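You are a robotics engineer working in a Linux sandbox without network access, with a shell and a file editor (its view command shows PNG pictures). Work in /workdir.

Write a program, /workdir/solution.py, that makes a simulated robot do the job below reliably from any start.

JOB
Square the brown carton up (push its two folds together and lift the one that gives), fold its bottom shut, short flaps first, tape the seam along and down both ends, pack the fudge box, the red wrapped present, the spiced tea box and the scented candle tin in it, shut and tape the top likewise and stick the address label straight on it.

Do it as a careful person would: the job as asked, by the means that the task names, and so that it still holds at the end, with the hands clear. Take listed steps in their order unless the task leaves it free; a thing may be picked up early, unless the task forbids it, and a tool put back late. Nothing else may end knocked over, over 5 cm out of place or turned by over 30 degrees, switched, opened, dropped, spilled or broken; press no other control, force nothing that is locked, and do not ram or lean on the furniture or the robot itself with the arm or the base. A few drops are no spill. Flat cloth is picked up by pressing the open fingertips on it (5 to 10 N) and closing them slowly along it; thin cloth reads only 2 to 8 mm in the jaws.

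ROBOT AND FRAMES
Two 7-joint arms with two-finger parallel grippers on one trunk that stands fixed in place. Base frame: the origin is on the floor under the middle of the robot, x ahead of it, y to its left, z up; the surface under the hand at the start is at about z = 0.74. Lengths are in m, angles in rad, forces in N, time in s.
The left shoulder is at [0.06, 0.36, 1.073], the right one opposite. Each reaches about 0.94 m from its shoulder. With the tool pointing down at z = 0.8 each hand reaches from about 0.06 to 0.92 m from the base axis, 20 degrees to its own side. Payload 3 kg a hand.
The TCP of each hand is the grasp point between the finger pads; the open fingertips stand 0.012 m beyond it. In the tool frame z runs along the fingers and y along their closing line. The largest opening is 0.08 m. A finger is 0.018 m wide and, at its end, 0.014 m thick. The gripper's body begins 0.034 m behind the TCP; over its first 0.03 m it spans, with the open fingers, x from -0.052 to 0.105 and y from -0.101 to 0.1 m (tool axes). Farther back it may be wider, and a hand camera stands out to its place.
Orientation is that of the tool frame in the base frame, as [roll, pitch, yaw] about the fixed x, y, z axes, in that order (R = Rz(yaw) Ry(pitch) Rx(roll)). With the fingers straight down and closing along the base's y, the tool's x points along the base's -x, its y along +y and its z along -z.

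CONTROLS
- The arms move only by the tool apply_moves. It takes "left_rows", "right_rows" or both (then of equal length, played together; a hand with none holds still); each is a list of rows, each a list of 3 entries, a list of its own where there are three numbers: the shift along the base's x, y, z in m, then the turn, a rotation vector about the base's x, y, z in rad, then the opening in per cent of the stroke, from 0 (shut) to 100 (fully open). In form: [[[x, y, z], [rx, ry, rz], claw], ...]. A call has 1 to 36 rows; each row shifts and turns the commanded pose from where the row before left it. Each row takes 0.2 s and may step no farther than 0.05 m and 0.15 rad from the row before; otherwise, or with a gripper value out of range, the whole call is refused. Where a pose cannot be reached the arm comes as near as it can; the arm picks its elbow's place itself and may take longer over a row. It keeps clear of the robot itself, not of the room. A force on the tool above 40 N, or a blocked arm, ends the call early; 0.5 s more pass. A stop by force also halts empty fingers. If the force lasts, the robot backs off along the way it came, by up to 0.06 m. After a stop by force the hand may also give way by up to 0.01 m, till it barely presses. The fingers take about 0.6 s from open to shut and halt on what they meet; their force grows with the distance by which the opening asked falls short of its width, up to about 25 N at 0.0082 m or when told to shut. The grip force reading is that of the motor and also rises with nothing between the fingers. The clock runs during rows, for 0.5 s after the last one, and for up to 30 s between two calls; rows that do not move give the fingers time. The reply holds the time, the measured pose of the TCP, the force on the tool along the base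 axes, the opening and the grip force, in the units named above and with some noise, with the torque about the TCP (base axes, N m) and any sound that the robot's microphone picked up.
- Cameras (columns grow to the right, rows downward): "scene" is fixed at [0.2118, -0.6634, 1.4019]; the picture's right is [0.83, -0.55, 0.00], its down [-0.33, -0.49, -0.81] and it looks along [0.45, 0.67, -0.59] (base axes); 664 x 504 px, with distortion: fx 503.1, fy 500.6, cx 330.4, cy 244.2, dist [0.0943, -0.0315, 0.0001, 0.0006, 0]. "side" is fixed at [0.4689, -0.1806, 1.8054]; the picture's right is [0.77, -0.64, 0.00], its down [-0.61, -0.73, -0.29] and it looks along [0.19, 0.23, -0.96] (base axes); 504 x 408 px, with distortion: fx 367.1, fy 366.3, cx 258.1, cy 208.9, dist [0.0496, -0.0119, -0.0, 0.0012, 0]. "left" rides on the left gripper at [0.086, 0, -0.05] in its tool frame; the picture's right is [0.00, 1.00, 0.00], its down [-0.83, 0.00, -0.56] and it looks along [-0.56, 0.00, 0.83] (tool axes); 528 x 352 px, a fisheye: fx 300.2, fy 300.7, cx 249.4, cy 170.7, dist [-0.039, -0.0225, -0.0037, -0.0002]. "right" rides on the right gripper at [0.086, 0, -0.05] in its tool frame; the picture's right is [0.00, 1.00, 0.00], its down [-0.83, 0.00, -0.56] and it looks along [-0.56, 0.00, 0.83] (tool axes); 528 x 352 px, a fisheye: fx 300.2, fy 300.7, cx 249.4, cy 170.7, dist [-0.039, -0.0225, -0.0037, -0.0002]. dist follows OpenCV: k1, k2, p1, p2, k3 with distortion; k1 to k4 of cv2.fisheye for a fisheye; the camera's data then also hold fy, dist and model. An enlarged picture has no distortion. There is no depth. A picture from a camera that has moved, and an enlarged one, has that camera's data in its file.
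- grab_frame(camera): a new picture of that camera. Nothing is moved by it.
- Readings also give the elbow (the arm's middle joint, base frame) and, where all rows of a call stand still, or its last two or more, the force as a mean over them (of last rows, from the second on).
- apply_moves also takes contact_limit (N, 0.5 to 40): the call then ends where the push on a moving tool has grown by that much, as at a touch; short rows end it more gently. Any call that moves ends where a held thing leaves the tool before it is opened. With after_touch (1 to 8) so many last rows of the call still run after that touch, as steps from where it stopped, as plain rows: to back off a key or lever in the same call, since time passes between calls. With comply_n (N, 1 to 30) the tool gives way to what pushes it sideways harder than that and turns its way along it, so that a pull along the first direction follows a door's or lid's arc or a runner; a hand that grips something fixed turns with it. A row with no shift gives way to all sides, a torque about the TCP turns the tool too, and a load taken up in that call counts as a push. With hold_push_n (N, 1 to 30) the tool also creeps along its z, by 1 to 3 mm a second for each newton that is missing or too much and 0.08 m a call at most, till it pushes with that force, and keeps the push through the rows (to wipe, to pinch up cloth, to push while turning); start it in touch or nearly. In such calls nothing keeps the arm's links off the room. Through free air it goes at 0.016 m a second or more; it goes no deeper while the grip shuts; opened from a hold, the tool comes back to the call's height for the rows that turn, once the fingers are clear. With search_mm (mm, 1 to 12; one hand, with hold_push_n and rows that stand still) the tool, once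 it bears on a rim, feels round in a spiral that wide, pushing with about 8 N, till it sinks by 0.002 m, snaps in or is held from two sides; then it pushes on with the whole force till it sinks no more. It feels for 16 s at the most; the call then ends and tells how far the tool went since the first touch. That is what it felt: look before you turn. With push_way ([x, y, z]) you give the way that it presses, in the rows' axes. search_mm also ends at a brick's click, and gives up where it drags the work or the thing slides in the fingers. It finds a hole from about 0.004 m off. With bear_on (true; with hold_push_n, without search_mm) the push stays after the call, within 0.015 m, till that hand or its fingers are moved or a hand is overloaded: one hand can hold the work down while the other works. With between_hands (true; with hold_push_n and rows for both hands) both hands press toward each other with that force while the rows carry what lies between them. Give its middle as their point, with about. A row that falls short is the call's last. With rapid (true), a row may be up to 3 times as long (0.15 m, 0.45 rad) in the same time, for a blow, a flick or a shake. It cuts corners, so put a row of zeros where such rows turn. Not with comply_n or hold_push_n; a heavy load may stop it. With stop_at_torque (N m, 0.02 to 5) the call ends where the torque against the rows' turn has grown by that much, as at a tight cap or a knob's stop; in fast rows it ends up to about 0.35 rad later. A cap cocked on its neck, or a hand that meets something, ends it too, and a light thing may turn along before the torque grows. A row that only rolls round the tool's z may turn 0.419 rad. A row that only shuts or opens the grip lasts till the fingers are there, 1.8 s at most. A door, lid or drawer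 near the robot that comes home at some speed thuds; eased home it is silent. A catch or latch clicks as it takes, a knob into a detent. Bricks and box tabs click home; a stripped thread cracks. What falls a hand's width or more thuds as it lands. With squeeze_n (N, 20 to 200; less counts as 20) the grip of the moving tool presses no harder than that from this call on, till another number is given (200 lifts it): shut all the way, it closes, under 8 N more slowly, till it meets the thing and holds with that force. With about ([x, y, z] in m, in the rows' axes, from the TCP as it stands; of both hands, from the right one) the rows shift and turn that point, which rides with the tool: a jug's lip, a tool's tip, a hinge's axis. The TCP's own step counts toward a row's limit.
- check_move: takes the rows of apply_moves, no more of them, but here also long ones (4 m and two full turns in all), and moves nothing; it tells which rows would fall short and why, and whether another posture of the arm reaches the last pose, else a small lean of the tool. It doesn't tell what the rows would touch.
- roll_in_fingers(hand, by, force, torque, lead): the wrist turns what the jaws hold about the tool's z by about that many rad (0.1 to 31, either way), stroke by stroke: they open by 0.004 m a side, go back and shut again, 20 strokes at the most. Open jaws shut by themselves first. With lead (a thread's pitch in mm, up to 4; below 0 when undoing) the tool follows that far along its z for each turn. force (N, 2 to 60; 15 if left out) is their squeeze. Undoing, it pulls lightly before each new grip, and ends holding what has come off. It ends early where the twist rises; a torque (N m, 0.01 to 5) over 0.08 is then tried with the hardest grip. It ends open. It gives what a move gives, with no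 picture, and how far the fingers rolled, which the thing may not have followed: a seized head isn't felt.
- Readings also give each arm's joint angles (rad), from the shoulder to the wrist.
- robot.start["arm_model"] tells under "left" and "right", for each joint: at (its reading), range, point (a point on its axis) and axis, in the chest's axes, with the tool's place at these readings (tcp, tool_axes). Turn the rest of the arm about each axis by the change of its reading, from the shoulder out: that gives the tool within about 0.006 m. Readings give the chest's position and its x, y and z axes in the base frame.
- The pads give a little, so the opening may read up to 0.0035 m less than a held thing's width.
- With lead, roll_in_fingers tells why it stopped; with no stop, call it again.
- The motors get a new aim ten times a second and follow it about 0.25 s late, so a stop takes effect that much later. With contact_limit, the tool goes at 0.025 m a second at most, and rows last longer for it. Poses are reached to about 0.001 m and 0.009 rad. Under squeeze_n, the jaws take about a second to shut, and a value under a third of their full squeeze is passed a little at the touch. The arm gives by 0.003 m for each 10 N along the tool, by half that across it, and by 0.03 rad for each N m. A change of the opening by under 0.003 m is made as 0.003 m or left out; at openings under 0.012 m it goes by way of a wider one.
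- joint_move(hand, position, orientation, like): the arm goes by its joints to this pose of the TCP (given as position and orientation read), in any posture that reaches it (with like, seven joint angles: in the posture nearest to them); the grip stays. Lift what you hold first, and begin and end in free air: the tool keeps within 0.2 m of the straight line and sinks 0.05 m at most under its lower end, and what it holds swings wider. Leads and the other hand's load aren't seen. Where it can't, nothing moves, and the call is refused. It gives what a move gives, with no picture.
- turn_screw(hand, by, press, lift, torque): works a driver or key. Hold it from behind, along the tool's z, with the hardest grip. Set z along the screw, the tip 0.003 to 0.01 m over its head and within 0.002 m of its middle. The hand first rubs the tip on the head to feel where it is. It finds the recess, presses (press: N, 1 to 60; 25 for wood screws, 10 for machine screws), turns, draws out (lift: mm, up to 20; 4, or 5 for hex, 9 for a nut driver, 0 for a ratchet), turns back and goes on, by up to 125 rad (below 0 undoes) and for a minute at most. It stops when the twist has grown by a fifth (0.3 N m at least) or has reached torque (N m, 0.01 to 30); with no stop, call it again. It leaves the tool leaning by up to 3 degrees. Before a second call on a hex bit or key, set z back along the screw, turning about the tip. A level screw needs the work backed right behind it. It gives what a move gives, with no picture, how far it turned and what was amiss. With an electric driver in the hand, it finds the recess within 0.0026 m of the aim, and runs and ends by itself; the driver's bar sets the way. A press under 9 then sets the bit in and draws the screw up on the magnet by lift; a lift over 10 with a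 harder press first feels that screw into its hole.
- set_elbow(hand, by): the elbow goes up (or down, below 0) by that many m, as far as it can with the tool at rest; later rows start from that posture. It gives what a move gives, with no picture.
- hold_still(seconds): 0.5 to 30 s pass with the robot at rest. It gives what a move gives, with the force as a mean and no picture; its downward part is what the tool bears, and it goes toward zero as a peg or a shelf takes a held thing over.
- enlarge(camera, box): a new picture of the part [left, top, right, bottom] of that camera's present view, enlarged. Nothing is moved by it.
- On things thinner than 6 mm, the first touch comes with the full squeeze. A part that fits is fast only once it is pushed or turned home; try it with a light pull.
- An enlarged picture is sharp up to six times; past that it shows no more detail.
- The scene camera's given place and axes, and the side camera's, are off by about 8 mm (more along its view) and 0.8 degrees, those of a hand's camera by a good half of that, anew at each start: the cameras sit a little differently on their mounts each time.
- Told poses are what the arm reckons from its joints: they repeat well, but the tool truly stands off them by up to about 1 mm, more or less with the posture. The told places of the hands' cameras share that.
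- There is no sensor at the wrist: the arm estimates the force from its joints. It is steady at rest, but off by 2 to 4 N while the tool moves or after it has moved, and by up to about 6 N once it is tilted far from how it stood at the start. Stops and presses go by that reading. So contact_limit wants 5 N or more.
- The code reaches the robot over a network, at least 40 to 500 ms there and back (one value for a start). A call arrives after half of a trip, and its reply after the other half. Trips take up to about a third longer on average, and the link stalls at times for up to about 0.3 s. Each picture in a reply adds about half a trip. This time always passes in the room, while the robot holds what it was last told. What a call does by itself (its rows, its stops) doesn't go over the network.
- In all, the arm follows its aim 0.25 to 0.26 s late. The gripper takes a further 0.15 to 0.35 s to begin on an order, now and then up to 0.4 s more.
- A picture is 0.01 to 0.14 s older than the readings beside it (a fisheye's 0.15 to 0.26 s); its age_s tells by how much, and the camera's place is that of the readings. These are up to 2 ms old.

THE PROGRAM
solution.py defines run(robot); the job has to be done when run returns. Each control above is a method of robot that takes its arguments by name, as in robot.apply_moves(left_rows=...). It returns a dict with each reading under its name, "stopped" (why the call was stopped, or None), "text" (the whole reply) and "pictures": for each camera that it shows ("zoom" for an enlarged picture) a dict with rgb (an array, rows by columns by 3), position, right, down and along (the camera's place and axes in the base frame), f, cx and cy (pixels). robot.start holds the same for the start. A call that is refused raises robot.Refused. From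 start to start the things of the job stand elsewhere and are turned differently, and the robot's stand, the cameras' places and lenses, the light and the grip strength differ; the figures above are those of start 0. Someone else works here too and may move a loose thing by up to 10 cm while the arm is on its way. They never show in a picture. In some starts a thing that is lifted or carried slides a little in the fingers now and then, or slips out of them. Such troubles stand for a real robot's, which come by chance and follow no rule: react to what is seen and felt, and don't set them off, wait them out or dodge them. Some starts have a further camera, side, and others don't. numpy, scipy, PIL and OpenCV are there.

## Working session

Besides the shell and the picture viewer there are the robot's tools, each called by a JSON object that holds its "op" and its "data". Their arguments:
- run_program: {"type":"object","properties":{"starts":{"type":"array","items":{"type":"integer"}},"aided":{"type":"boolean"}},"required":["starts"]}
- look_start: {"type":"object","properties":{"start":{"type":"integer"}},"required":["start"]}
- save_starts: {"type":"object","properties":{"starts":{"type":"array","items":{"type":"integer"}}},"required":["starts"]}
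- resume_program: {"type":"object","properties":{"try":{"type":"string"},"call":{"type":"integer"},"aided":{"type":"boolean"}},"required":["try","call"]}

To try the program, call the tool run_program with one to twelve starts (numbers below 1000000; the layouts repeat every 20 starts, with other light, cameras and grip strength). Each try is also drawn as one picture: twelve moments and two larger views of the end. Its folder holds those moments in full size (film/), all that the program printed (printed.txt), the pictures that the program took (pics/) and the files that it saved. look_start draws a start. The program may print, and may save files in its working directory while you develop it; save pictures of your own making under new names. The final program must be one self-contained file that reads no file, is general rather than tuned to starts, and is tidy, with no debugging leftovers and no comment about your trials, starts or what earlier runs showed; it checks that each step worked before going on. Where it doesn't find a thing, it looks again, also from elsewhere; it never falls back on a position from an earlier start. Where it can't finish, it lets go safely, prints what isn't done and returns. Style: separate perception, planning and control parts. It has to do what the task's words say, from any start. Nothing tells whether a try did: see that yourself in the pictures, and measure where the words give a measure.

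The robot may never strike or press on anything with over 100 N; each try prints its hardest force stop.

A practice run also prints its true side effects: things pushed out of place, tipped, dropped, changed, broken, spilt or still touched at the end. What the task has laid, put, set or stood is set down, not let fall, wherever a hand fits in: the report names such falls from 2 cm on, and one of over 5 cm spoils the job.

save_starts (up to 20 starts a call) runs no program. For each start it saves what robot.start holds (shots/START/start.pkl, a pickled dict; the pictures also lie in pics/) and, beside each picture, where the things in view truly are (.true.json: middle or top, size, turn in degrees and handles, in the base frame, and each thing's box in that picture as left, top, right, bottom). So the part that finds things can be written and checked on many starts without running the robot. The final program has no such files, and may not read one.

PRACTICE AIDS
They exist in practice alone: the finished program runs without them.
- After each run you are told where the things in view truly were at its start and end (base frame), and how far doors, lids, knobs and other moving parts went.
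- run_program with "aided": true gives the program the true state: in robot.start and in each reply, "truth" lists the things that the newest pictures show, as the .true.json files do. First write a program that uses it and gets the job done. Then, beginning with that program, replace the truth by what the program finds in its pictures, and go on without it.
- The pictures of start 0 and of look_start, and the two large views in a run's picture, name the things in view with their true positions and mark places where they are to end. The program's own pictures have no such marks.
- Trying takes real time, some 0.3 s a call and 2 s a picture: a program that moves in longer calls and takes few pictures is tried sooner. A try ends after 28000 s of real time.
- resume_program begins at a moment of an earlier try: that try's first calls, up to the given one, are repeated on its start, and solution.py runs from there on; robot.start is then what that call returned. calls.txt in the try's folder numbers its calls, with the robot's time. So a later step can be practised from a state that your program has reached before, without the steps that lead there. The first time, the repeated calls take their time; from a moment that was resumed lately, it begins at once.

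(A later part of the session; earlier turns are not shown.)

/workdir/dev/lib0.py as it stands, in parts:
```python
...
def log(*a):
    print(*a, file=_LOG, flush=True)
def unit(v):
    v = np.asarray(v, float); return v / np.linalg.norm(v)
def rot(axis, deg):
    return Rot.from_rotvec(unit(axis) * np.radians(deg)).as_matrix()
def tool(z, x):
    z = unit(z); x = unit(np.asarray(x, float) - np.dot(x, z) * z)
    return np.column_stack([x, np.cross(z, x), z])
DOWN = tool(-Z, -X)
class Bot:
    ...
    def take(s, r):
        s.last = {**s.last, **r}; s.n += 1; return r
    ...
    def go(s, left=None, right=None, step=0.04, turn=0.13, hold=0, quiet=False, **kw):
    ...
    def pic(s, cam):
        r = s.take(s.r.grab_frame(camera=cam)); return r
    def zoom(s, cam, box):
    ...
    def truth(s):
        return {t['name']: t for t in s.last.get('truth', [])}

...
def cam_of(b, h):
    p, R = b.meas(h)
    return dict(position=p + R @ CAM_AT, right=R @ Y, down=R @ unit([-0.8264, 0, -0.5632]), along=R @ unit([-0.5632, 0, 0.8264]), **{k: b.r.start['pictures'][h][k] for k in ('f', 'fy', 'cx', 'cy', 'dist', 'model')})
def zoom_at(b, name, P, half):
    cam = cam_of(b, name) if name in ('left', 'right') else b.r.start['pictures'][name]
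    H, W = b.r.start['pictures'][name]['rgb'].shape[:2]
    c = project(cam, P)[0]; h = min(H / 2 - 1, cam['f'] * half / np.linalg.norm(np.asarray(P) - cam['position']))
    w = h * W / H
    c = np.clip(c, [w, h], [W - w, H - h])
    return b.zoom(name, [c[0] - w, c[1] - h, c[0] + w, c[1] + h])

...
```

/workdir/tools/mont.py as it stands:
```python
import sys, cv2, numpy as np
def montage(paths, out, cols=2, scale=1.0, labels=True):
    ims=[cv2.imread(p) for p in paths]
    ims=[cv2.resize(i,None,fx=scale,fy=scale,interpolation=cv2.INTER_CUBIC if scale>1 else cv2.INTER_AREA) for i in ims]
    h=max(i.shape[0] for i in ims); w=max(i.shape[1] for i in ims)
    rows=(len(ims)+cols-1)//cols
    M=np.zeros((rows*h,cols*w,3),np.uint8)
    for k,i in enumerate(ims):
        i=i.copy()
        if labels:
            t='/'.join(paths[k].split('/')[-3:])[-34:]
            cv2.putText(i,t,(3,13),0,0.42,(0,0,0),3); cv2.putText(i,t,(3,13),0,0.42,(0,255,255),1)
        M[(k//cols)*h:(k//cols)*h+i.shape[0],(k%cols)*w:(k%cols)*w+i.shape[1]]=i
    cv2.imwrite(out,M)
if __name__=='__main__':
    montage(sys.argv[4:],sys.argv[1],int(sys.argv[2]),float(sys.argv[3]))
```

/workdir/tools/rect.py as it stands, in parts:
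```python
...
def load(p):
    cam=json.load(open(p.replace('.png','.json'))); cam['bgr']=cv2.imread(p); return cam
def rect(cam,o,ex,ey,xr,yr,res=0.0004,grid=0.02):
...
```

```bash
cd /workdir; cat dev/e9.py; cat dev/e6.py; cat tools/*.sh; cat tools/rect.py; cat runs/012_start9/calls.txt
```

```text
def run(robot):
    b = Bot(robot)
    b.g['right']=0
    c=b.p['right']-up(50)@(GRIP-ROLLER); log(c)
    b.go(right=gun_hand(c+[0,0,0.04],up(50)), left=(b.p['left']+[0,0,0.1],))
    b.go(left=look_pose([0.74,0.06,0.92],[0.66,-0.2,0.76])+(100,))
    b.pic('left')
    for a,y,press in ((90,-0.15,0.006),(125,-0.21,0.005),(25,-0.27,0.008)):
        b.go(right=gun_hand([0.67,y,0.80],up(a)))
        b.go(right=gun_hand([0.67,y,0.765],up(a)),step=0.01)
        c=np.array([0.67,y,0.765-press])
        b.go(right=gun_hand(c,up(a)),step=0.003,hold=4); b.st('press %d'%a,['right'])
        zoom_at(b,'left',c,0.06)
        c=c-[0.07,0,0]
        b.go(right=gun_hand(c,up(a)),step=0.006); b.st('drag',['right']); log(thing(b,'red tape gun'), thing(b,'brown carton'))
        zoom_at(b,'left',c+[0.03,0,0],0.08)
        b.go(right=gun_hand(c+[0,0,0.03],up(a)),step=0.006); b.st('lift',['right']);  log(thing(b,'brown carton'))
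def walls(b):
    T=b.truth(); w=[(180-T[n]['now'] if 'back' in n else T[n]['now']) for n in T if n.endswith('wall')]; c=T.get('brown carton',{})
    return w[:1], c.get('centre'), c.get('tilt'), c.get('yaw')
def run(robot):
    b = Bot(robot)
    x=0.624; z0=0.7530
    def line(tag): log(b.n,tag,'Fl',b.last['left_force'],'Fr',b.last['right_force'],'l %.4f %.4f r %.4f %.4f'%(*b.last['left_position'][1:],*b.last['right_position'][1:]),*walls(b))
    R=tool(-Z,Y); Rr=rot(X,-10)@R
    yc=-0.055
    pl=np.array([x,yc+0.11+0.010,z0]); pr=np.array([x,yc-0.26-0.009,z0+0.001])
    b.go(left=(pl+[0,0.004,0.08],rot(X,-5)@R,60), right=(pr+[0,-0.004,0.08],Rr,60))
    b.go(left=(pl+[0,0.004,0],), right=(pr+[0,-0.004,0],))
    def at(th):
        t=np.radians(th); pre=np.interp(th,[0,10,35],[0.012,0.012,0.0])
        return (pl+[0,-pre+max(0,0.045-0.048/np.tan(t))*(th>40),0],),(pr+[0,pre+0.15*(1-np.cos(t)),0.15*(np.sin(t)-np.sin(np.radians(2)))],)
    for th in (2,3,4,6,10,20,30,40,50,60,70,80,90):
        l,r=at(th); b.go(left=l,right=r,step=0.008); line(th)
        if th==10 and walls(b)[0][0]<5: return
    b.pic('scene')
    p=b.p['right'].copy()
    b.go(right=(p+[0,-0.03,0],),step=0.008); line('back 3')
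    b.go(right=(p+[0,-0.06,-0.01],),step=0.008); line('back 6')
    b.go(right=(p+[0,-0.10,-0.03],),step=0.008); line('back 10')
    b.go(right=(p+[0,-0.15,-0.03],),step=0.008); line('back 15')
    b.take(robot.hold_still(seconds=5)); line('5s')
    b.pic('scene')
#!/bin/bash
cd /workdir; ls -dt runs/* | head -${1:-1} | tail -1
#!/bin/bash
cd /workdir; cat "$@" > solution.py; python3 -m py_compile solution.py
#!/bin/bash
# show.sh [cols] [scale] : log and pictures of the newest run
cd /workdir; d=$(tools/last.sh); date; echo $d; cat $(find $d -name log.txt) | cut -c1-220
p=$(ls $d/pics/*.png | grep -v /000_); [ -n "$p" ] && python3 tools/mont.py view/a.png ${1:-3} ${2:-0.8} $p
import json, cv2, numpy as np, sys
sys.path.insert(0,'/workdir/tools')
src=open('/workdir/dev/lib0.py').read().replace("_LOG = open('log.txt', 'w')","_LOG=sys.stdout")
exec(src)
def load(p):
    cam=json.load(open(p.replace('.png','.json'))); cam['bgr']=cv2.imread(p); return cam
def rect(cam,o,ex,ey,xr,yr,res=0.0004,grid=0.02):
    xs=np.arange(xr[0],xr[1],res); ys=np.arange(yr[1],yr[0],-res)
    P=np.asarray(o)+xs[None,:,None]*np.asarray(ex)+ys[:,None,None]*np.asarray(ey)
    uv=project(cam,P.reshape(-1,3)).reshape(len(ys),len(xs),2).astype(np.float32)
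    im=cv2.remap(cam['bgr'],uv[...,0],uv[...,1],cv2.INTER_CUBIC)
    if grid:
        ov=im.copy()
        for g in np.arange(np.ceil(xr[0]/grid)*grid,xr[1],grid):
            c=int((g-xr[0])/res); cv2.line(ov,(c,0),(c,im.shape[0]),(255,255,0),1); cv2.putText(im,'%d'%round(g*1000),(c+1,10),0,0.35,(0,0,0),1);cv2.putText(ov,'%d'%round(g*1000),(c+1,10),0,0.35,(0,0,0),1)
        for g in np.arange(np.ceil(yr[0]/grid)*grid,yr[1],grid):
            r=int((yr[1]-g)/res); cv2.line(ov,(0,r),(im.shape[1],r),(255,255,0),1); cv2.putText(im,'%d'%round(g*1000),(1,r-1),0,0.35,(0,0,0),1);cv2.putText(ov,'%d'%round(g*1000),(1,r-1),0,0.35,(0,0,0),1)
        im=cv2.addWeighted(im,0.7,ov,0.3,0)
    return im
1 3.4 s apply_moves
2 5.2 s apply_moves
3 7.3 s apply_moves
4 10.6 s apply_moves
5 11.1 s grab_frame
6 13.4 s apply_moves
7 17.9 s apply_moves
8 18.4 s grab_frame
9 20.1 s apply_moves
10 22.8 s apply_moves
11 24.6 s apply_moves
12 25.1 s grab_frame
13 27.2 s apply_moves
14 29.3 s apply_moves
15 31.4 s apply_moves
16 33.4 s apply_moves
17 34.0 s grab_frame
18 34.7 s grab_frame
19 35.4 s enlarge
```

```bash
cd /workdir; cat dev/e8.py; ls runs/012_start9/pics runs/012_start9/film; python3 - <<'E'
import json
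t=json.load(open([__import__('glob').glob('shots/9/pics/*scene*.true.json')+__import__('glob').glob('shots/9/*scene*.true.json')][0][0]))
for x in t if isinstance(t,list) else t.values(): print(x)
E
```

```text
def run(robot):
    b = Bot(robot)
    G=np.array([0.649,-0.42,0.769]); Rg=rot(Z,10)
    p=G+Rg@GRIP
    b.go(right=(p+[0,0,0.1],Rg@DOWN,50), left=([0.63,0.03,0.80],tool(-Z,Y),60))
    b.go(right=(p,),step=0.025); b.go(right=(None,None,0),hold=3); b.st('grip',['right'])
    b.go(right=(p+[0,0,0.15],),step=0.02,hold=3); b.st('lift',['right']); b.pic('right'); log(thing(b,'red tape gun'))
    b.go(left=([0.63,0.03,0.755],),step=0.01)
    up=lambda a: rot(Y,a)@rot(X,90)
    b.go(right=gun_hand([0.72,-0.2,0.85],up(50)),hold=3); b.st('upright'); b.pic('right'); log(thing(b,'red tape gun'),b.last['right_joint angles'])
    b.go(right=gun_hand([0.72,-0.2,0.78],up(50)))
    b.go(right=gun_hand([0.72,-0.2,0.74],up(50)),step=0.003,contact_limit=5); b.st('touch',['right'])
    c=b.p['right']-up(50)@(GRIP-ROLLER); log(c)
    c=c-[0,0,0.004]
    b.go(right=gun_hand(c,up(50)),hold=3); b.st('press',['right']); b.pic('right'); log(thing(b,'red tape gun'))
    for k in range(4):
        c=c-[0.03,0,0]
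        b.go(right=gun_hand(c,up(50)),step=0.006); b.st('drag',['right']); log(thing(b,'red tape gun'), thing(b,'brown carton'))
    b.pic('right'); b.pic('scene'); zoom_at(b,'side',c,0.15); names(b)
runs/012_start9/film:
00_0s.png
01_5s.png
02_5s.png
03_11s.png
04_18s.png
05_18s.png
06_25s.png
07_25s.png
08_31s.png
09_35s.png
10_35s.png
11_36s.png

runs/012_start9/pics:
000_left.json
000_left.png
000_right.json
000_right.png
000_scene.json
000_scene.png
000_side.json
000_side.png
007_right.json
007_right.png
011_right.json
011_right.png
016_right.json
016_right.png
022_right.json
022_right.png
023_scene.json
023_scene.png
024_zoom.json
024_zoom.png
0.0
[{'name': 'brown carton', 'centre': [0.624, -0.055, 0.742], 'size': [0.22, 0.101, 0.004], 'yaw': -90.0, 'tilt': 0, 'foot_top_z': [0.74, 0.743]}, {'name': 'fudge box', 'centre': [0.627, 0.199, 0.761], 'size': [0.075, 0.044, 0.03], 'yaw': -2.0, 'tilt': 0, 'foot_top_z': [0.746, 0.776], 'box': [190, 177, 245, 220]}, {'name': 'brown carton inside', 'top': [0.579, -0.055, 0.818], 'size': [0.208, 0.138], 'yaw': -90.0}, {'name': 'red wrapped present', 'centre': [0.529, 0.293, 0.763], 'size': [0.07, 0.046, 0.034], 'yaw': 0.0, 'tilt': 0, 'foot_top_z': [0.746, 0.78], 'box': [107, 172, 163, 217]}, {'name': 'spiced tea box', 'centre': [0.629, 0.291, 0.765], 'size': [0.066, 0.046, 0.038], 'yaw': 3.0, 'tilt': 0, 'foot_top_z': [0.746, 0.784], 'box': [163, 149, 214, 193]}, {'name': 'scented candle tin', 'centre': [0.529, 0.199, 0.764], 'size': [0.052, 0.052, 0.037], 'yaw': -90.0, 'tilt': 0, 'foot_top_z': [0.746, 0.783], 'box': [145, 202, 182, 240]}, {'name': 'address label', 'centre': [0.753, 0.21, 0.815], 'size': [0.076, 0.114, 0.0], 'yaw': -90.0, 'tilt': 0, 'foot_top_z': [0.814, 0.816], 'box': [233, 121, 313, 164]}, {'name': 'brown carton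 back wall', 'centre': [0.624, -0.205, 0.751], 'moves': 'turns', 'axis': [-1.0, 0.0, 0.0], 'pivot': [0.624, -0.315, 0.749], 'now': 178.0, 'shut_open': [90.0, 0.0], 'box': [301, 284, 477, 427]}, {'name': 'brown carton back top flap', 'centre': [0.713, -0.205, 0.751], 'handles': [[0.743, -0.205, 0.751]], 'moves': 'turns', 'axis': [0.0, 1.0, 0.0], 'pivot': [0.675, -0.205, 0.751], 'now': 0.0, 'shut_open': [90.0, 0.0], 'box': [359, 262, 514, 378]}, {'name': 'brown carton right wall', 'centre': [0.624, -0.24, 0.744], 'moves': 'turns', 'axis': [-1.0, 0.0, 0.0], 'pivot': [0.624, -0.165, 0.743], 'now': 2.0, 'shut_open': [90.0, 0.0], 'box': [420, 383, 474, 426]}, {'name': 'brown carton right top flap', 'centre': [0.709, -0.24, 0.744], 'handles': [[0.739, -0.24, 0.744]], 'moves': 'turns', 'axis': [0.0, -1.0, 0.03], 'pivot': [0.671, -0.24, 0.744], 'now': -0.0, 'shut_open': [90.0, 0.0], 'box': [475, 351, 511, 379]}, {'name': 'plywood mat', 'centre': [0.579, 0.245, 0.743], 'size': [0.18, 0.19, 0.006], 'yaw': -90.0, 'tilt': 0, 'foot_top_z': [0.74, 0.746], 'box': [101, 171, 257, 259]}, {'name': 'brown carton back bottom flap', 'centre': [0.535, -0.205, 0.751], 'handles': [[0.505, -0.24, 0.751]], 'moves': 'turns', 'axis': [0.0, -1.0, 0.0], 'pivot': [0.573, -0.205, 0.751], 'now': 0.0, 'shut_open': [90.0, 0.0], 'box': [257, 320, 416, 462]}, {'name': 'brown carton right bottom flap', 'centre': [0.539, -0.24, 0.744], 'handles': [[0.509, -0.216, 0.744]], 'moves': 'turns', 'axis': [0.0, 1.0, -0.03], 'pivot': [0.577, -0.24, 0.744], 'now': -0.0, 'shut_open': [90.0, 0.0], 'box': [370, 425, 417, 462]}, {'name': 'brown carton front top flap', 'centre': [0.713, -0.055, 0.742], 'handles': [[0.743, -0.055, 0.742]], 'moves': 'turns', 'axis': [0.0, -1.0, 0.0], 'pivot': [0.675, -0.055, 0.742], 'now': 0.0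, 'shut_open': [90.0, 0.0], 'box': [332, 219, 393, 285]}, {'name': 'brown carton left wall', 'centre': [0.624, -0.02, 0.748], 'moves': 'turns', 'axis': [-1.0, 0.0, 0.0], 'pivot': [0.624, -0.095, 0.749], 'now': 2.0, 'shut_open': [90.0, 0.0], 'box': [242, 237, 355, 317]}]
```

View /workdir/start0/pics/000_side.png

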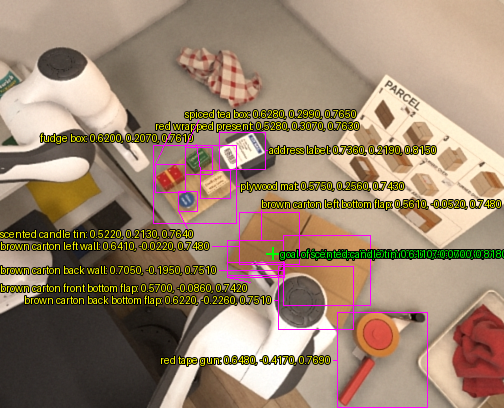

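```bash
cd /workdir; python3 - <<'E'
s=open('dev/lib0.py').read()
s=s.replace("        s.n = 0\n","        s.n = 0; s.cams = dict(robot.start.get('pictures') or {})\n")
s=s.replace("        r = s.take(s.r.grab_frame(camera=cam)); return r","        r = s.take(s.r.grab_frame(camera=cam)); s.cams.update(r['pictures']); return r")
s=s.replace("b.r.start['pictures'][h][k]","b.cams[h][k]").replace("b.r.start['pictures'][name]","b.cams[name]")
s=s.replace("def zoom_at(b, name, P, half):\n","def zoom_at(b, name, P, half):\n    if name not in b.cams: b.pic(name)\n")
open('dev/lib0.py','w').write(s)
E
tools/mk.sh dev/lib0.py dev/e9.py
```

```text
(no output)
```

{"op": "resume_program", "data": {"try": "012_start9", "call": 7, "aided": true}}

```text
start 9: the program ran to its end; ended at 64 s after 24 calls; force stops 4, the hardest at 56 N; side effects: tape gun is still touched; picture: runs/014_start9/film.png
truly, at the start (base frame, m): brown carton middle [0.624, -0.055, 0.742], turned -90.0 degrees; fudge box middle [0.627, 0.199, 0.761], turned -2.0 degrees; brown carton inside top [0.579, -0.055, 0.818], turned -90.0 degrees; red wrapped present middle [0.529, 0.293, 0.763], turned 0.0 degrees; spiced tea box middle [0.629, 0.291, 0.765], turned 3.0 degrees; scented candle tin middle [0.529, 0.199, 0.764], turned -90.0 degrees; address label middle [0.753, 0.21, 0.815], turned -90.0 degrees; brown carton back wall middle [0.624, -0.205, 0.751], turned to 178.0 degrees (shut 90.0, open 0.0); brown carton back top flap middle [0.713, -0.205, 0.751], turned to 0.0 degrees (shut 90.0, open 0.0); brown carton right wall middle [0.624, -0.24, 0.744], turned to 2.0 degrees (shut 90.0, open 0.0); brown carton right top flap middle [0.709, -0.24, 0.744], turned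 to -0.0 degrees (shut 90.0, open 0.0); plywood mat middle [0.579, 0.245, 0.743], turned -90.0 degrees; brown carton back bottom flap middle [0.535, -0.205, 0.751], turned to 0.0 degrees (shut 90.0, open 0.0); brown carton right bottom flap middle [0.539, -0.24, 0.744], turned to -0.0 degrees (shut 90.0, open 0.0); brown carton front top flap middle [0.713, -0.055, 0.742], turned to 0.0 degrees (shut 90.0, open 0.0); brown carton left wall middle [0.624, -0.02, 0.748], turned to 2.0 degrees (shut 90.0, open 0.0)
truly, at the end (base frame, m): brown carton middle [0.624, -0.055, 0.746], turned -90.0 degrees; fudge box middle [0.627, 0.199, 0.761], turned -2.0 degrees; brown carton inside top [0.58, -0.058, 0.822], turned -90.0 degrees; red wrapped present middle [0.529, 0.293, 0.763], turned 0.0 degrees; spiced tea box middle [0.629, 0.291, 0.765], turned 3.0 degrees; scented candle tin middle [0.529, 0.199, 0.764], turned -90.0 degrees; address label middle [0.753, 0.21, 0.815], turned -90.0 degrees; red tape gun middle [0.472, -0.269, 0.895], turned 1.0 degrees; brown carton left top flap middle [0.709, -0.02, 0.753], turned to 0.0 degrees (shut 90.0, open 0.0); brown carton front top flap middle [0.713, -0.055, 0.746], turned to 0.0 degrees (shut 90.0, open 0.0); brown carton left wall middle [0.624, -0.02, 0.753], turned to 2.0 degrees (shut 90.0, open 0.0); brown carton right bottom flap middle [0.539, -0.24, 0.742], turned to 0.0 degrees (shut 90.0, open 0.0); brown carton back bottom flap middle [0.535, -0.205, 0.749], turned to 0.4 degrees (shut 90.0, open 0.0); brown carton left bottom flap middle [0.539, -0.02, 0.753], turned to 0.0 degrees (shut 90.0, open 0.0); brown carton back top flap middle [0.713, -0.205, 0.749], turned to 0.0 degrees (shut 90.0, open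 0.0); brown carton back wall middle [0.624, -0.205, 0.749], turned to 178.0 degrees (shut 90.0, open 0.0)
truly, parts that move: brown carton back wall turns from 90 (shut) to 0 (open) degrees: 178 at the start, 178 to 178 on the way, 178 at the end; brown carton back top flap turns from 90 (shut) to 0 (open) degrees: 0 at the start, 0 to 0 on the way, 0 at the end; brown carton right wall turns from 90 (shut) to 0 (open) degrees: 2 at the start, 2 to 2 on the way, 2 at the end; brown carton right top flap turns from 90 (shut) to 0 (open) degrees: -0 at the start, -0 to -0 on the way, 0 at the end; brown carton back bottom flap turns from 90 (shut) to 0 (open) degrees: 0 at the start, 0 to 0.5 on the way, 0.4 at the end; brown carton right bottom flap turns from 90 (shut) to 0 (open) degrees: -0 at the start, -0 to -0 on the way, 0 at the end; brown carton front top flap turns from 90 (shut) to 0 (open) degrees: 0 at the start, 0 to 0 on the way, 0 at the end; brown carton left wall turns from 90 (shut) to 0 (open) degrees: 2 at the start, 2 to 2 on the way, 2 at the end
```

```bash
cd /workdir; tools/show.sh 3 0.8
```

```text
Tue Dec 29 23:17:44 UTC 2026
runs/014_start9
[ 0.7195 -0.1999  0.8512]
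[6 t=28.5] press 90
    r p[ 0.7032 -0.1499  0.948 ] e[0.2 0.1 6. ] re0.004 F[-0.5 -1.1 17.4] T[-0.49  0.64 -0.14] o0.0220 g33
[8 t=32.8] drag
    r p[ 0.6343 -0.1495  0.9479] e[1.3 0.5 5.9] re0.007 F[-2.6 -2.5 17. ] T[-0.3   0.71 -0.47] o0.0220 g33
([0.651, -0.149, 0.906], -180.0, 90) ([0.624, -0.055, 0.742], -90.0, 0)
[10 t=35.5] lift
    r p[ 0.633  -0.1507  0.9717] e[ 0.  -0.7 -0.3] re0.005 F[-3.9  0.3 -1.4] T[-0.17  0.3  -0.54] o0.0220 g33
([0.624, -0.055, 0.742], -90.0, 0)
[13 t=41.6] press 125
    r p[ 0.8019 -0.2102  0.8921] e[-0.1 -0.2  1.1] re0.021 F[-3.1 -0.3  6.9] T[-0.37  0.82 -0.44] o0.0220 g34
[15 t=45.9] drag
    r p[ 0.7322 -0.21    0.8912] e[0.2 0.  0.2] re0.023 F[-1.1 -0.7  4.5] T[ 0.06  0.9  -0.2 ] o0.0218 g33
([0.721, -0.21, 0.847], 180.0, 90) ([0.624, -0.055, 0.746], -90.0, 2)
[17 t=48.6] lift
    r p[ 0.7324 -0.21    0.9202] e[ 0.4  0.  -0.8] re0.002 F[-3.2 -1.1 -1.4] T[-0.3   0.05 -0.41] o0.0220 g33
([0.624, -0.055, 0.742], -90.0, 0)
  STOP 18 stopped in row 12 (right hand): the force on the tool passed its limit at 52 N (the readings are from after the stop); the commanded pose is now the measured one
  STOP 19 stopped in row 3 (right hand): the force on the tool passed its limit at 56 N (the readings are from after the stop); the commanded pose is now the measured one
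  STOP 20 stopped in row 6 (right hand): the force on the tool passed its limit at 46 N (the readings are from after the stop); the commanded pose is now the measured one
[20 t=55.9] press 25
    r p[ 0.5585 -0.2562  0.9294] e[0. 0. 0.] re0.000 F[-3.5 -2.1  4.2] T[-0.25  0.38 -0.44] o0.0271 g33
  STOP 22 stopped in row 6 (right hand): the force on the tool passed its limit at 41 N (the readings are from after the stop); the commanded pose is now the measured one
[22 t=58.8] drag
    r p[ 0.5384 -0.2571  0.9273] e[0. 0. 0.] re0.000 F[-3.4 -3.3 -1.4] T[-0.3   0.35 -0.49] o0.0241 g33
([0.559, -0.256, 0.916], 4.0, 92) ([0.624, -0.055, 0.742], -90.0, 0)
  NOTE 24 ['stops so far: 4, the hardest at 56 N']
[24 t=64.0] lift
    r p[ 0.448  -0.27    0.8973] e[-0.1  0.   3.1] re0.029 F[-3.  -2.8  6.7] T[ 0.01 -0.16 -0.32] o0.0241 g33
([0.624, -0.055, 0.746], -90.0, 2)
```

View /workdir/view/a.png

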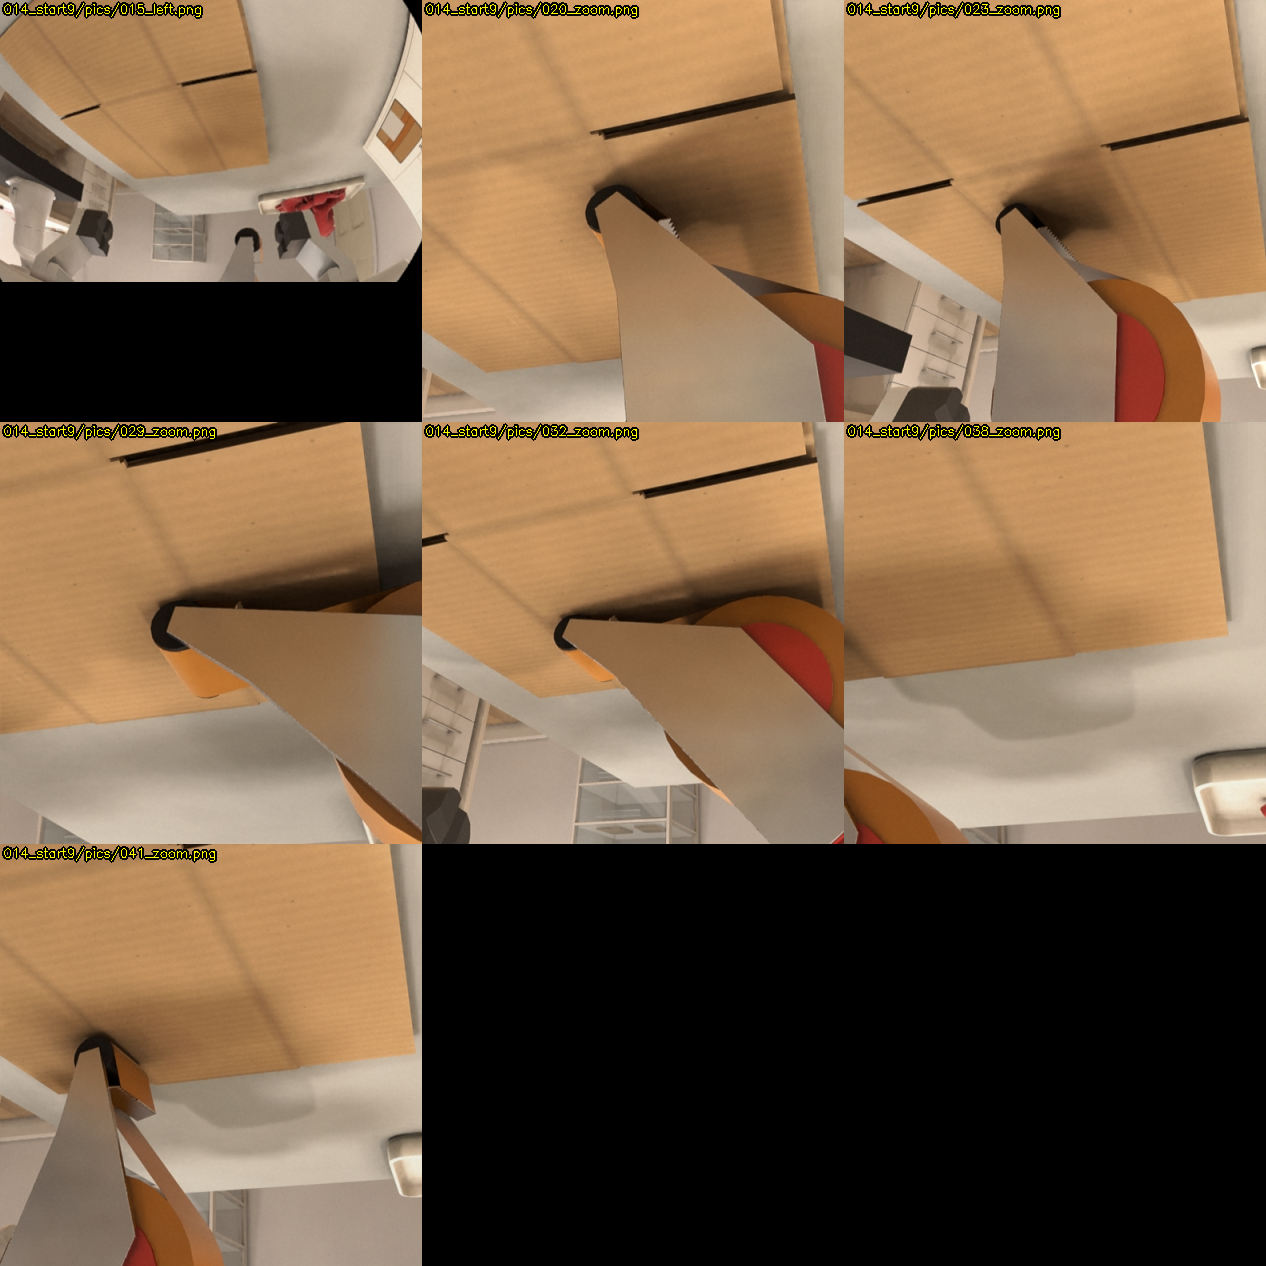

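```bash
cd /workdir; cat $(find runs/010_start9 -name log.txt) | cut -c1-200; cat runs/010_start9/calls.txt | tail -12; python3 - <<'E'
import pickle
s=pickle.load(open('shots/9/start.pkl','rb'))
print(s['arm_model'])
E
```

```text
3 2 Fl [-1.7, 23.7, 5.9] Fr [-2.3, -23.9, 5.0] l 0.0640 0.7525 r -0.3239 0.7547 [2.0] [0.625, -0.056, 0.742] 0 -90.0
4 3 Fl [-0.6, 23.8, 5.5] Fr [-1.3, -22.6, 3.3] l 0.0639 0.7525 r -0.3238 0.7558 [2.5] [0.625, -0.056, 0.742] 0 -90.0
5 4 Fl [-0.3, 23.4, 5.1] Fr [0.3, -22.9, 2.3] l 0.0638 0.7525 r -0.3239 0.7582 [3.3] [0.625, -0.056, 0.742] 0 -90.0
6 6 Fl [-0.1, 23.3, 5.5] Fr [0.6, -24.8, 2.9] l 0.0638 0.7525 r -0.3234 0.7640 [5.6] [0.625, -0.056, 0.742] 0 -90.0
7 10 Fl [0.3, 23.5, 5.5] Fr [-0.6, -24.7, 2.6] l 0.0639 0.7525 r -0.3219 0.7744 [9.6] [0.625, -0.056, 0.742] 0 -90.0
8 20 Fl [1.5, 13.5, 3.1] Fr [1.2, -15.7, 2.1] l 0.0643 0.7525 r -0.3154 0.8009 [20.1] [0.625, -0.056, 0.742] 0 -90.0
9 30 Fl [0.7, 6.8, 2.4] Fr [-0.2, -7.1, 2.0] l 0.0651 0.7526 r -0.3049 0.8241 [29.7] [0.624, -0.056, 0.742] 0 -90.0
10 40 Fl [-0.5, 3.2, 1.6] Fr [0.8, -6.0, 1.2] l 0.0659 0.7523 r -0.2912 0.8448 [39.3] [0.624, -0.056, 0.742] 0 -90.0
11 50 Fl [-0.8, 2.3, 0.2] Fr [0.7, -5.5, 2.1] l 0.0697 0.7524 r -0.2723 0.8632 [48.0] [0.623, -0.052, 0.743] 0 -90.0
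12 60 Fl [0.4, 0.1, 0.0] Fr [-1.8, -4.5, 0.7] l 0.0823 0.7526 r -0.2505 0.8785 [50.6] [0.623, -0.04, 0.746] 2 -90.0
13 70 Fl [0.2, 2.2, 1.2] Fr [-0.6, -5.9, 4.3] l 0.0937 0.7543 r -0.2291 0.8893 [55.2] [0.624, -0.03, 0.747] 3 -90.0
14 80 Fl [-2.3, 6.8, 9.1] Fr [0.9, -11.5, 0.9] l 0.1038 0.7579 r -0.2047 0.8964 [67.4] [0.624, -0.03, 0.744] 1 -90.0
15 90 Fl [-1.8, 10.4, 10.5] Fr [-0.7, -9.5, 2.9] l 0.1141 0.7584 r -0.1788 0.9001 [80.8] [0.625, -0.034, 0.742] 0 -90.0
17 back 3 Fl [0.3, -0.4, -0.7] Fr [-0.1, -2.7, 0.0] l 0.1101 0.7528 r -0.2053 0.8995 [65.1] [0.624, -0.028, 0.747] 3 -90.0
18 back 6 Fl [0.8, -1.8, -1.2] Fr [0.3, -1.2, -0.6] l 0.1097 0.7528 r -0.2344 0.8895 [27.9] [0.624, -0.013, 0.742] 0 -90.0
19 back 10 Fl [0.9, -1.7, -1.2] Fr [-1.2, -0.5, 1.3] l 0.1098 0.7528 r -0.2748 0.8688 [27.9] [0.624, -0.013, 0.742] 0 -90.0
20 back 15 Fl [1.0, -1.8, -1.1] Fr [-1.8, 0.3, 0.7] l 0.1098 0.7528 r -0.3241 0.8688 [27.9] [0.624, -0.013, 0.742] 0 -90.0
21 5s Fl [0.9, -1.8, -1.2] Fr [-2.0, 0.1, 0.7] l 0.1098 0.7528 r -0.3241 0.8689 [27.9] [0.624, -0.013, 0.742] 0 -90.0
11 18.6 s apply_moves
12 20.4 s apply_moves
13 22.2 s apply_moves
14 24.0 s apply_moves
15 25.8 s apply_moves
16 26.3 s grab_frame
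17 28.3 s apply_moves
18 30.1 s apply_moves
19 32.4 s apply_moves
20 34.9 s apply_moves
21 40.8 s hold_still
22 41.3 s grab_frame
{'left': {'at': [0.16738, -0.27, 0.13544, 2.55289, 0.04765, 0.86062, 0.26773], 'range': [[-2.86234, 2.86234], [-1.72788, 1.72788], [-2.86234, 2.86234], [0.10472, 3.03687], [-2.86234, 2.86234], [-0.57596, 3.12414], [-3.64774, 2.07694]], 'point': [[0.06, 0.36, 0.0], [0.06, 0.36, 0.0], [-0.0231, 0.374, 0.3045], [0.0527, 0.3499, 0.3264], [0.3837, 0.2554, 0.1372], [0.3837, 0.2554, 0.1372], [0.4682, 0.2323, 0.0299]], 'axis': [[0.0, 0.0, -1.0], [0.1666, 0.986, 0.0], [0.2631, -0.0445, -0.9638], [0.2934, 0.9553, 0.036], [-0.7292, 0.1993, 0.6547], [0.2637, 0.9646, 0.0001], [0.0034, -0.001, 1.0]], 'slides': [False, False, False, False, False, False, False], 'tcp': [0.4679, 0.2324, -0.0701], 'tool_axes': [[-1.0, -0.001, 0.0034], [-0.001, 1.0, 0.001], [-0.0034, 0.001, -1.0]]}, 'right': {'at': [0.20525, 0.23911, 0.08063, 1.90119, -0.02251, 1.00234, 0.29514], 'range': [[-2.86234, 2.86234], [-1.72788, 1.72788], [-2.86234, 2.86234], [0.10472, 3.03687], [-2.86234, 2.86234], [-0.57596, 3.12414], [-3.64774, 2.07694]], 'point': [[0.06, -0.36, 0.0], [0.06, -0.36, 0.0], [0.1333, -0.3447, 0.307], [0.2101, -0.322, 0.2875], [0.5627, -0.2165, 0.1502], [0.5627, -0.2165, 0.1502], [0.6469, -0.1908, 0.0432]], 'axis': [[0.0, 0.0, 1.0], [-0.2038, 0.979, 0.0], [0.2319, 0.0483, 0.9715], [-0.2797, 0.9599, 0.0191], [0.806, 0.2456, -0.5385], [-0.2914, 0.9566, 0.0002], [-0.0002, 0.0001, -1.0]], 'slides': [False, False, False, False, False, False, False], 'tcp': [0.6468, -0.1908, -0.0568], 'tool_axes': [[-1.0, -0.0005, 0.0002], [-0.0005, 1.0, 0.0001], [-0.0002, 0.0001, -1.0]]}}
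```

```bash
cd /workdir; cat > tools/ik.py <<'E'
import pickle, sys, numpy as np
exec(open('/workdir/tools/rect.py').read())
S=pickle.load(open('/workdir/shots/9/start.pkl','rb')); AM=S['arm_model']; CH=np.array([0,0,1.0728])
def fk(h,q,full=False):
    m=AM[h]; R=np.eye(3); t=np.zeros(3); pts=[]; ax=[]
    for p,a,q0,qi in zip(m['point'],m['axis'],m['at'],q):
        p=np.array(p); a=unit(a); pts.append(R@p+t+CH); ax.append(R@a)
        Ri=Rot.from_rotvec(a*(qi-q0)).as_matrix(); t=t+R@(p-Ri@p); R=R@Ri
    P=R@np.array(m['tcp'])+t+CH; Rt=R@np.array(m['tool_axes']).T
    return (P,Rt,np.array(pts),np.array(ax)) if full else (P,Rt)
def ik(h,q,p,R,it=30):
    q=np.array(q,float); lo,hi=np.array(AM[h]['range']).T
    for _ in range(it):
        P,Rt,pts,ax=fk(h,q,True); e=np.r_[p-P,0.3*Rot.from_matrix(R@Rt.T).as_rotvec()]
        J=np.vstack([np.cross(ax,P-pts).T,0.3*ax.T]); Jp=J.T@np.linalg.inv(J@J.T+1e-4*np.eye(6))
        u=(q-(lo+hi)/2)/((hi-lo)/2); g=-0.1*u**7-0.01*np.array([q[0],0,q[2],0,0,0,0])
        dq=Jp@e+(np.eye(7)-Jp@J)@g; q=np.clip(q+dq*min(1,0.2/np.abs(dq).max()),lo,hi)
    return q,np.linalg.norm(e)
def track(h,poses,q=None,verbose=True):
    q=np.array(AM[h]['at'] if q is None else q); p,R=fk(h,q)
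    for tag,p1,R1 in poses:
        dr=Rot.from_matrix(R1@R.T).as_rotvec(); n=int(max(np.linalg.norm(p1-p)/0.04,np.linalg.norm(dr)/0.13))+1; w=0
        for k in range(1,n+1):
            q,e=ik(h,q,p+(p1-p)*k/n,Rot.from_rotvec(dr*k/n).as_matrix()@R,8); w=max(w,e)
        p,R=np.asarray(p1,float),R1; pts=fk(h,q,True)[2]
        if verbose: print(h[0],tag,np.round(q,2),'err%.0f'%(w*1000),'elbow',np.round(pts[3],2),'wrist',np.round(pts[4],2))
    return q
E
cat > /tmp/t.py <<'E'
exec(open('/workdir/tools/ik.py').read())
for h,s,xs in (('left',1,1),('right',-1,1),('right',-1,-1)):
    R0=tool(-Z,xs*Y); P=[]
    P.append(('flat',np.array([0.62,-0.1+s*0.19,0.755]),R0))
    P.append(('open',np.array([0.62,-0.1+s*0.14,0.9]),rot(X,-s*45)@R0))
    for f in (30,60,90): P.append(('f%d'%f,np.array([0.6,-0.1+s*0.14,0.88]),rot(Y,f)@rot(X,-s*45)@R0))
    P.append(('sq',np.array([0.6,-0.1+s*0.085,0.865]),P[-1][2]))
    track(h,P); print(P[-1][2][:,2])
E
python3 /tmp/t.py
```

```text
l flat [ 0.21  0.75  0.24  1.89 -0.31  0.54 -0.92] err0 elbow [0.32 0.28 1.25] wrist [0.55 0.14 0.96]
l open [-0.52  0.77  1.    2.06  0.34  0.39 -1.63] err0 elbow [0.31 0.42 1.27] wrist [0.53 0.18 1.05]
l f30 [-0.35  0.79  0.78  1.84  0.48  0.91 -1.39] err0 elbow [0.33 0.4  1.25] wrist [0.59 0.2  1.04]
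l f60 [-0.19  0.95  0.59  1.52  0.6   1.41 -1.08] err0 elbow [0.36 0.37 1.2 ] wrist [0.66 0.22 1.01]
l f90 [-0.1   1.16  0.47  1.25  0.81  1.79 -0.72] err0 elbow [0.38 0.36 1.13] wrist [0.7  0.23 0.94]
l sq [ 0.02  1.23  0.45  1.13  0.86  1.76 -0.69] err0 elbow [0.38 0.32 1.11] wrist [0.7  0.18 0.92]
[-0.7071 -0.7071 -0.    ]
r flat [ 0.34  0.63 -0.19  2.12  0.27  0.42  1.51] err0 elbow [ 0.3  -0.29  1.28] wrist [ 0.53 -0.28  0.96]
r open [-0.13  0.37  0.17  2.11  0.98  0.92  0.88] err0 elbow [ 0.25 -0.37  1.34] wrist [ 0.55 -0.35  1.09]
r f30 [-0.06  0.54  0.04  1.89  0.78  1.33  1.33] err0 elbow [ 0.29 -0.37  1.3 ] wrist [ 0.61 -0.37  1.06]
r f60 [ 0.01  0.8  -0.09  1.54  0.8   1.82  1.71] err0 elbow [ 0.34 -0.36  1.23] wrist [ 0.68 -0.39  1.02]
r f90 [ 0.13  1.11 -0.34  1.23  1.09  2.32  2.08] err2 elbow [ 0.38 -0.35  1.15] wrist [ 0.72 -0.42  0.96]
r sq [ 0.26  1.15 -0.42  1.23  1.23  2.3   2.08] err6 elbow [ 0.38 -0.31  1.13] wrist [ 0.71 -0.36  0.94]
[-0.7071  0.7071 -0.    ]
r flat [-0.07  0.63  0.18  2.12 -0.26  0.42 -1.27] err0 elbow [ 0.31 -0.36  1.28] wrist [ 0.54 -0.32  0.96]
r open [-0.73  0.5   0.8   2.14  0.67  0.74 -2.08] err0 elbow [ 0.25 -0.45  1.32] wrist [ 0.54 -0.36  1.08]
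r f30 [-0.45  0.6   0.48  1.91  0.57  1.21 -1.68] err0 elbow [ 0.29 -0.43  1.29] wrist [ 0.6  -0.38  1.06]
r f60 [-0.3   0.82  0.31  1.57  0.59  1.69 -1.31] err0 elbow [ 0.34 -0.42  1.23] wrist [ 0.67 -0.4   1.02]
r f90 [-0.24  1.08  0.22  1.27  0.75  2.09 -0.9 ] err0 elbow [ 0.37 -0.42  1.15] wrist [ 0.71 -0.43  0.95]
r sq [-0.16  1.1   0.22  1.27  0.81  2.02 -0.89] err0 elbow [ 0.38 -0.39  1.14] wrist [ 0.71 -0.37  0.93]
[-0.7071  0.7071 -0.    ]
```

```bash
cd /workdir; cat >> dev/lib0.py <<'E'
def walls(b):
    T=b.truth(); w=[(180-T[n]['now'] if 'back' in n else T[n]['now']) for n in T if n.endswith('wall')]; c=T.get('brown carton',{})
    return w[:1], c.get('centre'), c.get('tilt'), c.get('yaw')
def line(b,tag): log(b.n,tag,'Fl',b.last['left_force'],'Fr',b.last['right_force'],*walls(b))
E
cat > dev/e10.py <<'E'
def run(robot):
    b = Bot(robot)
    RL=tool(-Z,Y); RR=tool(-Z,-Y)
    b.go(right=([0.55,-0.33,0.92],RR,70),left=([0.624,-0.11,0.80],DOWN,100))
    b.go(left=([0.624,-0.11,0.7585],),step=0.01,hold=2); line(b,'press')
    b.go(left=([0.58,-0.085,0.7585],),step=0.01); line(b,'drag')
    b.go(left=([0.58,-0.085,0.83],))
    c=walls(b)[1]; x=c[0]; yE=c[1]-0.11
    def hand(s,c,lean,d):
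        R=rot(X,-s*lean)@(RL if s>0 else RR)
        return (np.asarray(c)-R@[-0.009,0,0.012-d],R,70)
    def at(th,tau,pre,ll,lr,dz=0,pitch=0,yE=yE):
        t,u=np.radians([tau,th-tau])
        L=np.array([x,yE+0.22*np.cos(t)+0.001-pre,0.7455+0.22*np.sin(t)+dz]); Rf=np.array([x,yE-0.15*np.cos(u)+pre,0.745+0.15*np.sin(u)+dz])
        hs=[hand(1,L,ll,0.006),hand(-1,Rf,lr,0.0045)]
        if pitch:
            m=(L+Rf)/2; Q=rot(Y,pitch); hs=[(m+Q@(p-m),Q@R,g) for p,R,g in hs]
        return dict(left=hs[0],right=hs[1])
    a=at(0,0,-0.005,-10,2)
    b.go(**{h:(p+[0,0,0.08],R,g) for h,(p,R,g) in a.items()}); b.go(**a); line(b,'down'); b.pic('left')
    for th,tau,pre,ll,lr in ((0,0,.012,-10,2),(1,1,.012,-10,2),(2,2,.012,-10,2),(4,4,.012,-10,2),(8,8,.012,-10,2),(15,12,.008,-5,2),(25,15,.003,0,5),(40,16,0,10,10),(60,24,0,20,20),(75,30,0,35,30),(90,34,0,45,35)):
        b.go(**at(th,tau,pre,ll,lr),step=0.008,turn=0.06); line(b,th)
    b.pic('scene'); b.pic('left'); b.pic('right')
E
tools/mk.sh dev/lib0.py dev/e10.py
```

```text
(no output)
```

{"op": "run_program", "data": {"starts": [9], "aided": true}}

```text
start 9: the program ran to its end; ended at 35 s after 21 calls; force stops 1, the hardest at 40 N; side effects: parcel is still touched; parcel right is still touched; parcel left is still touched; parcel back is still touched; picture: runs/015_start9/film.png
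truly, at the start (base frame, m): brown carton middle [0.624, -0.055, 0.742], turned -90.0 degrees; fudge box middle [0.627, 0.199, 0.761], turned -2.0 degrees; brown carton inside top [0.579, -0.055, 0.818], turned -90.0 degrees; red wrapped present middle [0.529, 0.293, 0.763], turned 0.0 degrees; spiced tea box middle [0.629, 0.291, 0.765], turned 3.0 degrees; scented candle tin middle [0.529, 0.199, 0.764], turned -90.0 degrees; address label middle [0.753, 0.21, 0.815], turned -90.0 degrees; brown carton back wall middle [0.624, -0.205, 0.751], turned to 178.0 degrees (shut 90.0, open 0.0); brown carton back top flap middle [0.713, -0.205, 0.751], turned to 0.0 degrees (shut 90.0, open 0.0); brown carton right wall middle [0.624, -0.24, 0.744], turned to 2.0 degrees (shut 90.0, open 0.0); brown carton right top flap middle [0.709, -0.24, 0.744], turned to -0.0 degrees (shut 90.0, open 0.0); plywood mat middle [0.579, 0.245, 0.743], turned -90.0 degrees; brown carton back bottom flap middle [0.535, -0.205, 0.751], turned to 0.0 degrees (shut 90.0, open 0.0); brown carton right bottom flap middle [0.539, -0.24, 0.744], turned to -0.0 degrees (shut 90.0, open 0.0); brown carton front top flap middle [0.713, -0.055, 0.742], turned to 0.0 degrees (shut 90.0, open 0.0); brown carton left wall middle [0.624, -0.02, 0.748], turned to 2.0 degrees (shut 90.0, open 0.0)
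truly, at the end (base frame, m): brown carton middle [0.583, -0.066, 0.819], turned -90.0 degrees; fudge box middle [0.627, 0.199, 0.761], turned -2.0 degrees; brown carton inside top [0.538, -0.096, 0.89], turned -90.0 degrees; red wrapped present middle [0.529, 0.293, 0.763], turned 0.0 degrees; spiced tea box middle [0.629, 0.291, 0.765], turned 3.0 degrees; scented candle tin middle [0.529, 0.199, 0.764], turned -90.0 degrees; address label middle [0.753, 0.21, 0.815], turned -90.0 degrees; brown carton right wall middle [0.582, -0.209, 0.841], turned to 81.0 degrees (shut 90.0, open 0.0); brown carton left wall middle [0.583, -0.004, 0.929], turned to 81.0 degrees (shut 90.0, open 0.0); brown carton right top flap middle [0.667, -0.209, 0.841], turned to 0.4 degrees (shut 90.0, open 0.0); brown carton right bottom flap middle [0.498, -0.209, 0.84], turned to -0.0 degrees (shut 90.0, open 0.0); brown carton left top flap middle [0.668, -0.004, 0.929], turned to 0.0 degrees (shut 90.0, open 0.0); brown carton left bottom flap middle [0.498, -0.003, 0.929], turned to 0.0 degrees (shut 90.0, open 0.0); brown carton back wall middle [0.583, -0.147, 0.95], turned to 99.0 degrees (shut 90.0, open 0.0); brown carton back top flap middle [0.671, -0.147, 0.95], turned to 0.0 degrees (shut 90.0, open 0.0); brown carton front top flap middle [0.671, -0.066, 0.819], turned to 0.0 degrees (shut 90.0, open 0.0)
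truly, parts that move: brown carton back wall turns from 90 (shut) to 0 (open) degrees: 178 at the start, 99 to 178 on the way, 99 at the end; brown carton back top flap turns from 90 (shut) to 0 (open) degrees: 0 at the start, 0 to 0 on the way, 0 at the end; brown carton right wall turns from 90 (shut) to 0 (open) degrees: 2 at the start, 2 to 81 on the way, 81 at the end; brown carton right top flap turns from 90 (shut) to 0 (open) degrees: -0 at the start, -0 to 0.4 on the way, 0.4 at the end; brown carton back bottom flap turns from 90 (shut) to 0 (open) degrees: 0 at the start, 0 to 0 on the way, 0 at the end; brown carton right bottom flap turns from 90 (shut) to 0 (open) degrees: -0 at the start, -0 to -0 on the way, -0 at the end; brown carton front top flap turns from 90 (shut) to 0 (open) degrees: 0 at the start, 0 to 0 on the way, 0 at the end; brown carton left wall turns from 90 (shut) to 0 (open) degrees: 2 at the start, 2 to 81 on the way, 81 at the end
```

```bash
cd /workdir; tools/show.sh 2 1
```

```text
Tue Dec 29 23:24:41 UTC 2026
runs/015_start9
2 press Fl [-0.9, -0.6, 9.2] Fr [-2.3, -0.9, -1.6] [2.0] [0.624, -0.055, 0.742] 0 -90.0
3 drag Fl [2.9, -2.7, 8.5] Fr [-2.1, -1.1, -1.8] [2.0] [0.586, -0.035, 0.742] 0 -90.0
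  STOP 6 stopped in row 2 (left hand): the force on the tool passed its limit at 40 N (the readings are from after the stop); the commanded pose is now the measured one
6 down Fl [1.7, -2.4, -1.0] Fr [-0.8, -0.1, 3.4] [2.0] [0.585, -0.035, 0.742] 0 -90.0
  NOTE 8 ['stops so far: 1, the hardest at 40 N']
8 0 Fl [0.1, 22.7, 4.2] Fr [-1.0, -22.9, 1.0] [2.0] [0.585, -0.034, 0.742] 0 -90.0
  NOTE 9 ['stops so far: 1, the hardest at 40 N']
9 1 Fl [0.2, 20.7, -1.5] Fr [-1.1, -23.0, 1.0] [2.0] [0.585, -0.034, 0.742] 0 -90.0
  NOTE 10 ['stops so far: 1, the hardest at 40 N']
10 2 Fl [0.1, 20.3, -0.4] Fr [-1.5, -22.9, 0.9] [2.0] [0.584, -0.034, 0.744] 1 -90.0
  NOTE 11 ['stops so far: 1, the hardest at 40 N']
11 4 Fl [1.0, 21.3, -0.8] Fr [-1.4, -23.0, 0.4] [2.0] [0.584, -0.034, 0.75] 2 -90.0
  NOTE 12 ['stops so far: 1, the hardest at 40 N']
12 8 Fl [0.0, 21.1, 0.5] Fr [-1.2, -23.2, 0.0] [9.0] [0.584, -0.035, 0.756] 7 -90.0
  NOTE 13 ['stops so far: 1, the hardest at 40 N']
13 15 Fl [0.1, 13.3, 0.7] Fr [-1.1, -17.3, 0.8] [16.1] [0.584, -0.036, 0.764] 11 -90.0
  NOTE 14 ['stops so far: 1, the hardest at 40 N']
14 25 Fl [-0.3, 5.6, -0.9] Fr [-2.0, -6.6, 0.1] [25.4] [0.584, -0.038, 0.77] 14 -90.0
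  NOTE 15 ['stops so far: 1, the hardest at 40 N']
15 40 Fl [2.3, 2.4, 0.2] Fr [-0.7, -2.2, -2.4] [37.1] [0.584, -0.038, 0.774] 14 -90.0
  NOTE 16 ['stops so far: 1, the hardest at 40 N']
16 60 Fl [2.0, 1.9, -1.9] Fr [-2.5, -3.4, -0.1] [61.5] [0.583, -0.045, 0.785] 23 -90.0
  NOTE 17 ['stops so far: 1, the hardest at 40 N']
17 75 Fl [1.3, -0.3, -0.3] Fr [-3.4, -0.9, 2.0] [76.7] [0.583, -0.052, 0.796] 29 -90.0
  NOTE 18 ['stops so far: 1, the hardest at 40 N']
18 90 Fl [0.1, 2.8, -2.3] Fr [-4.3, -2.7, 2.1] [81.0] [0.583, -0.066, 0.82] 23 -90.0
```

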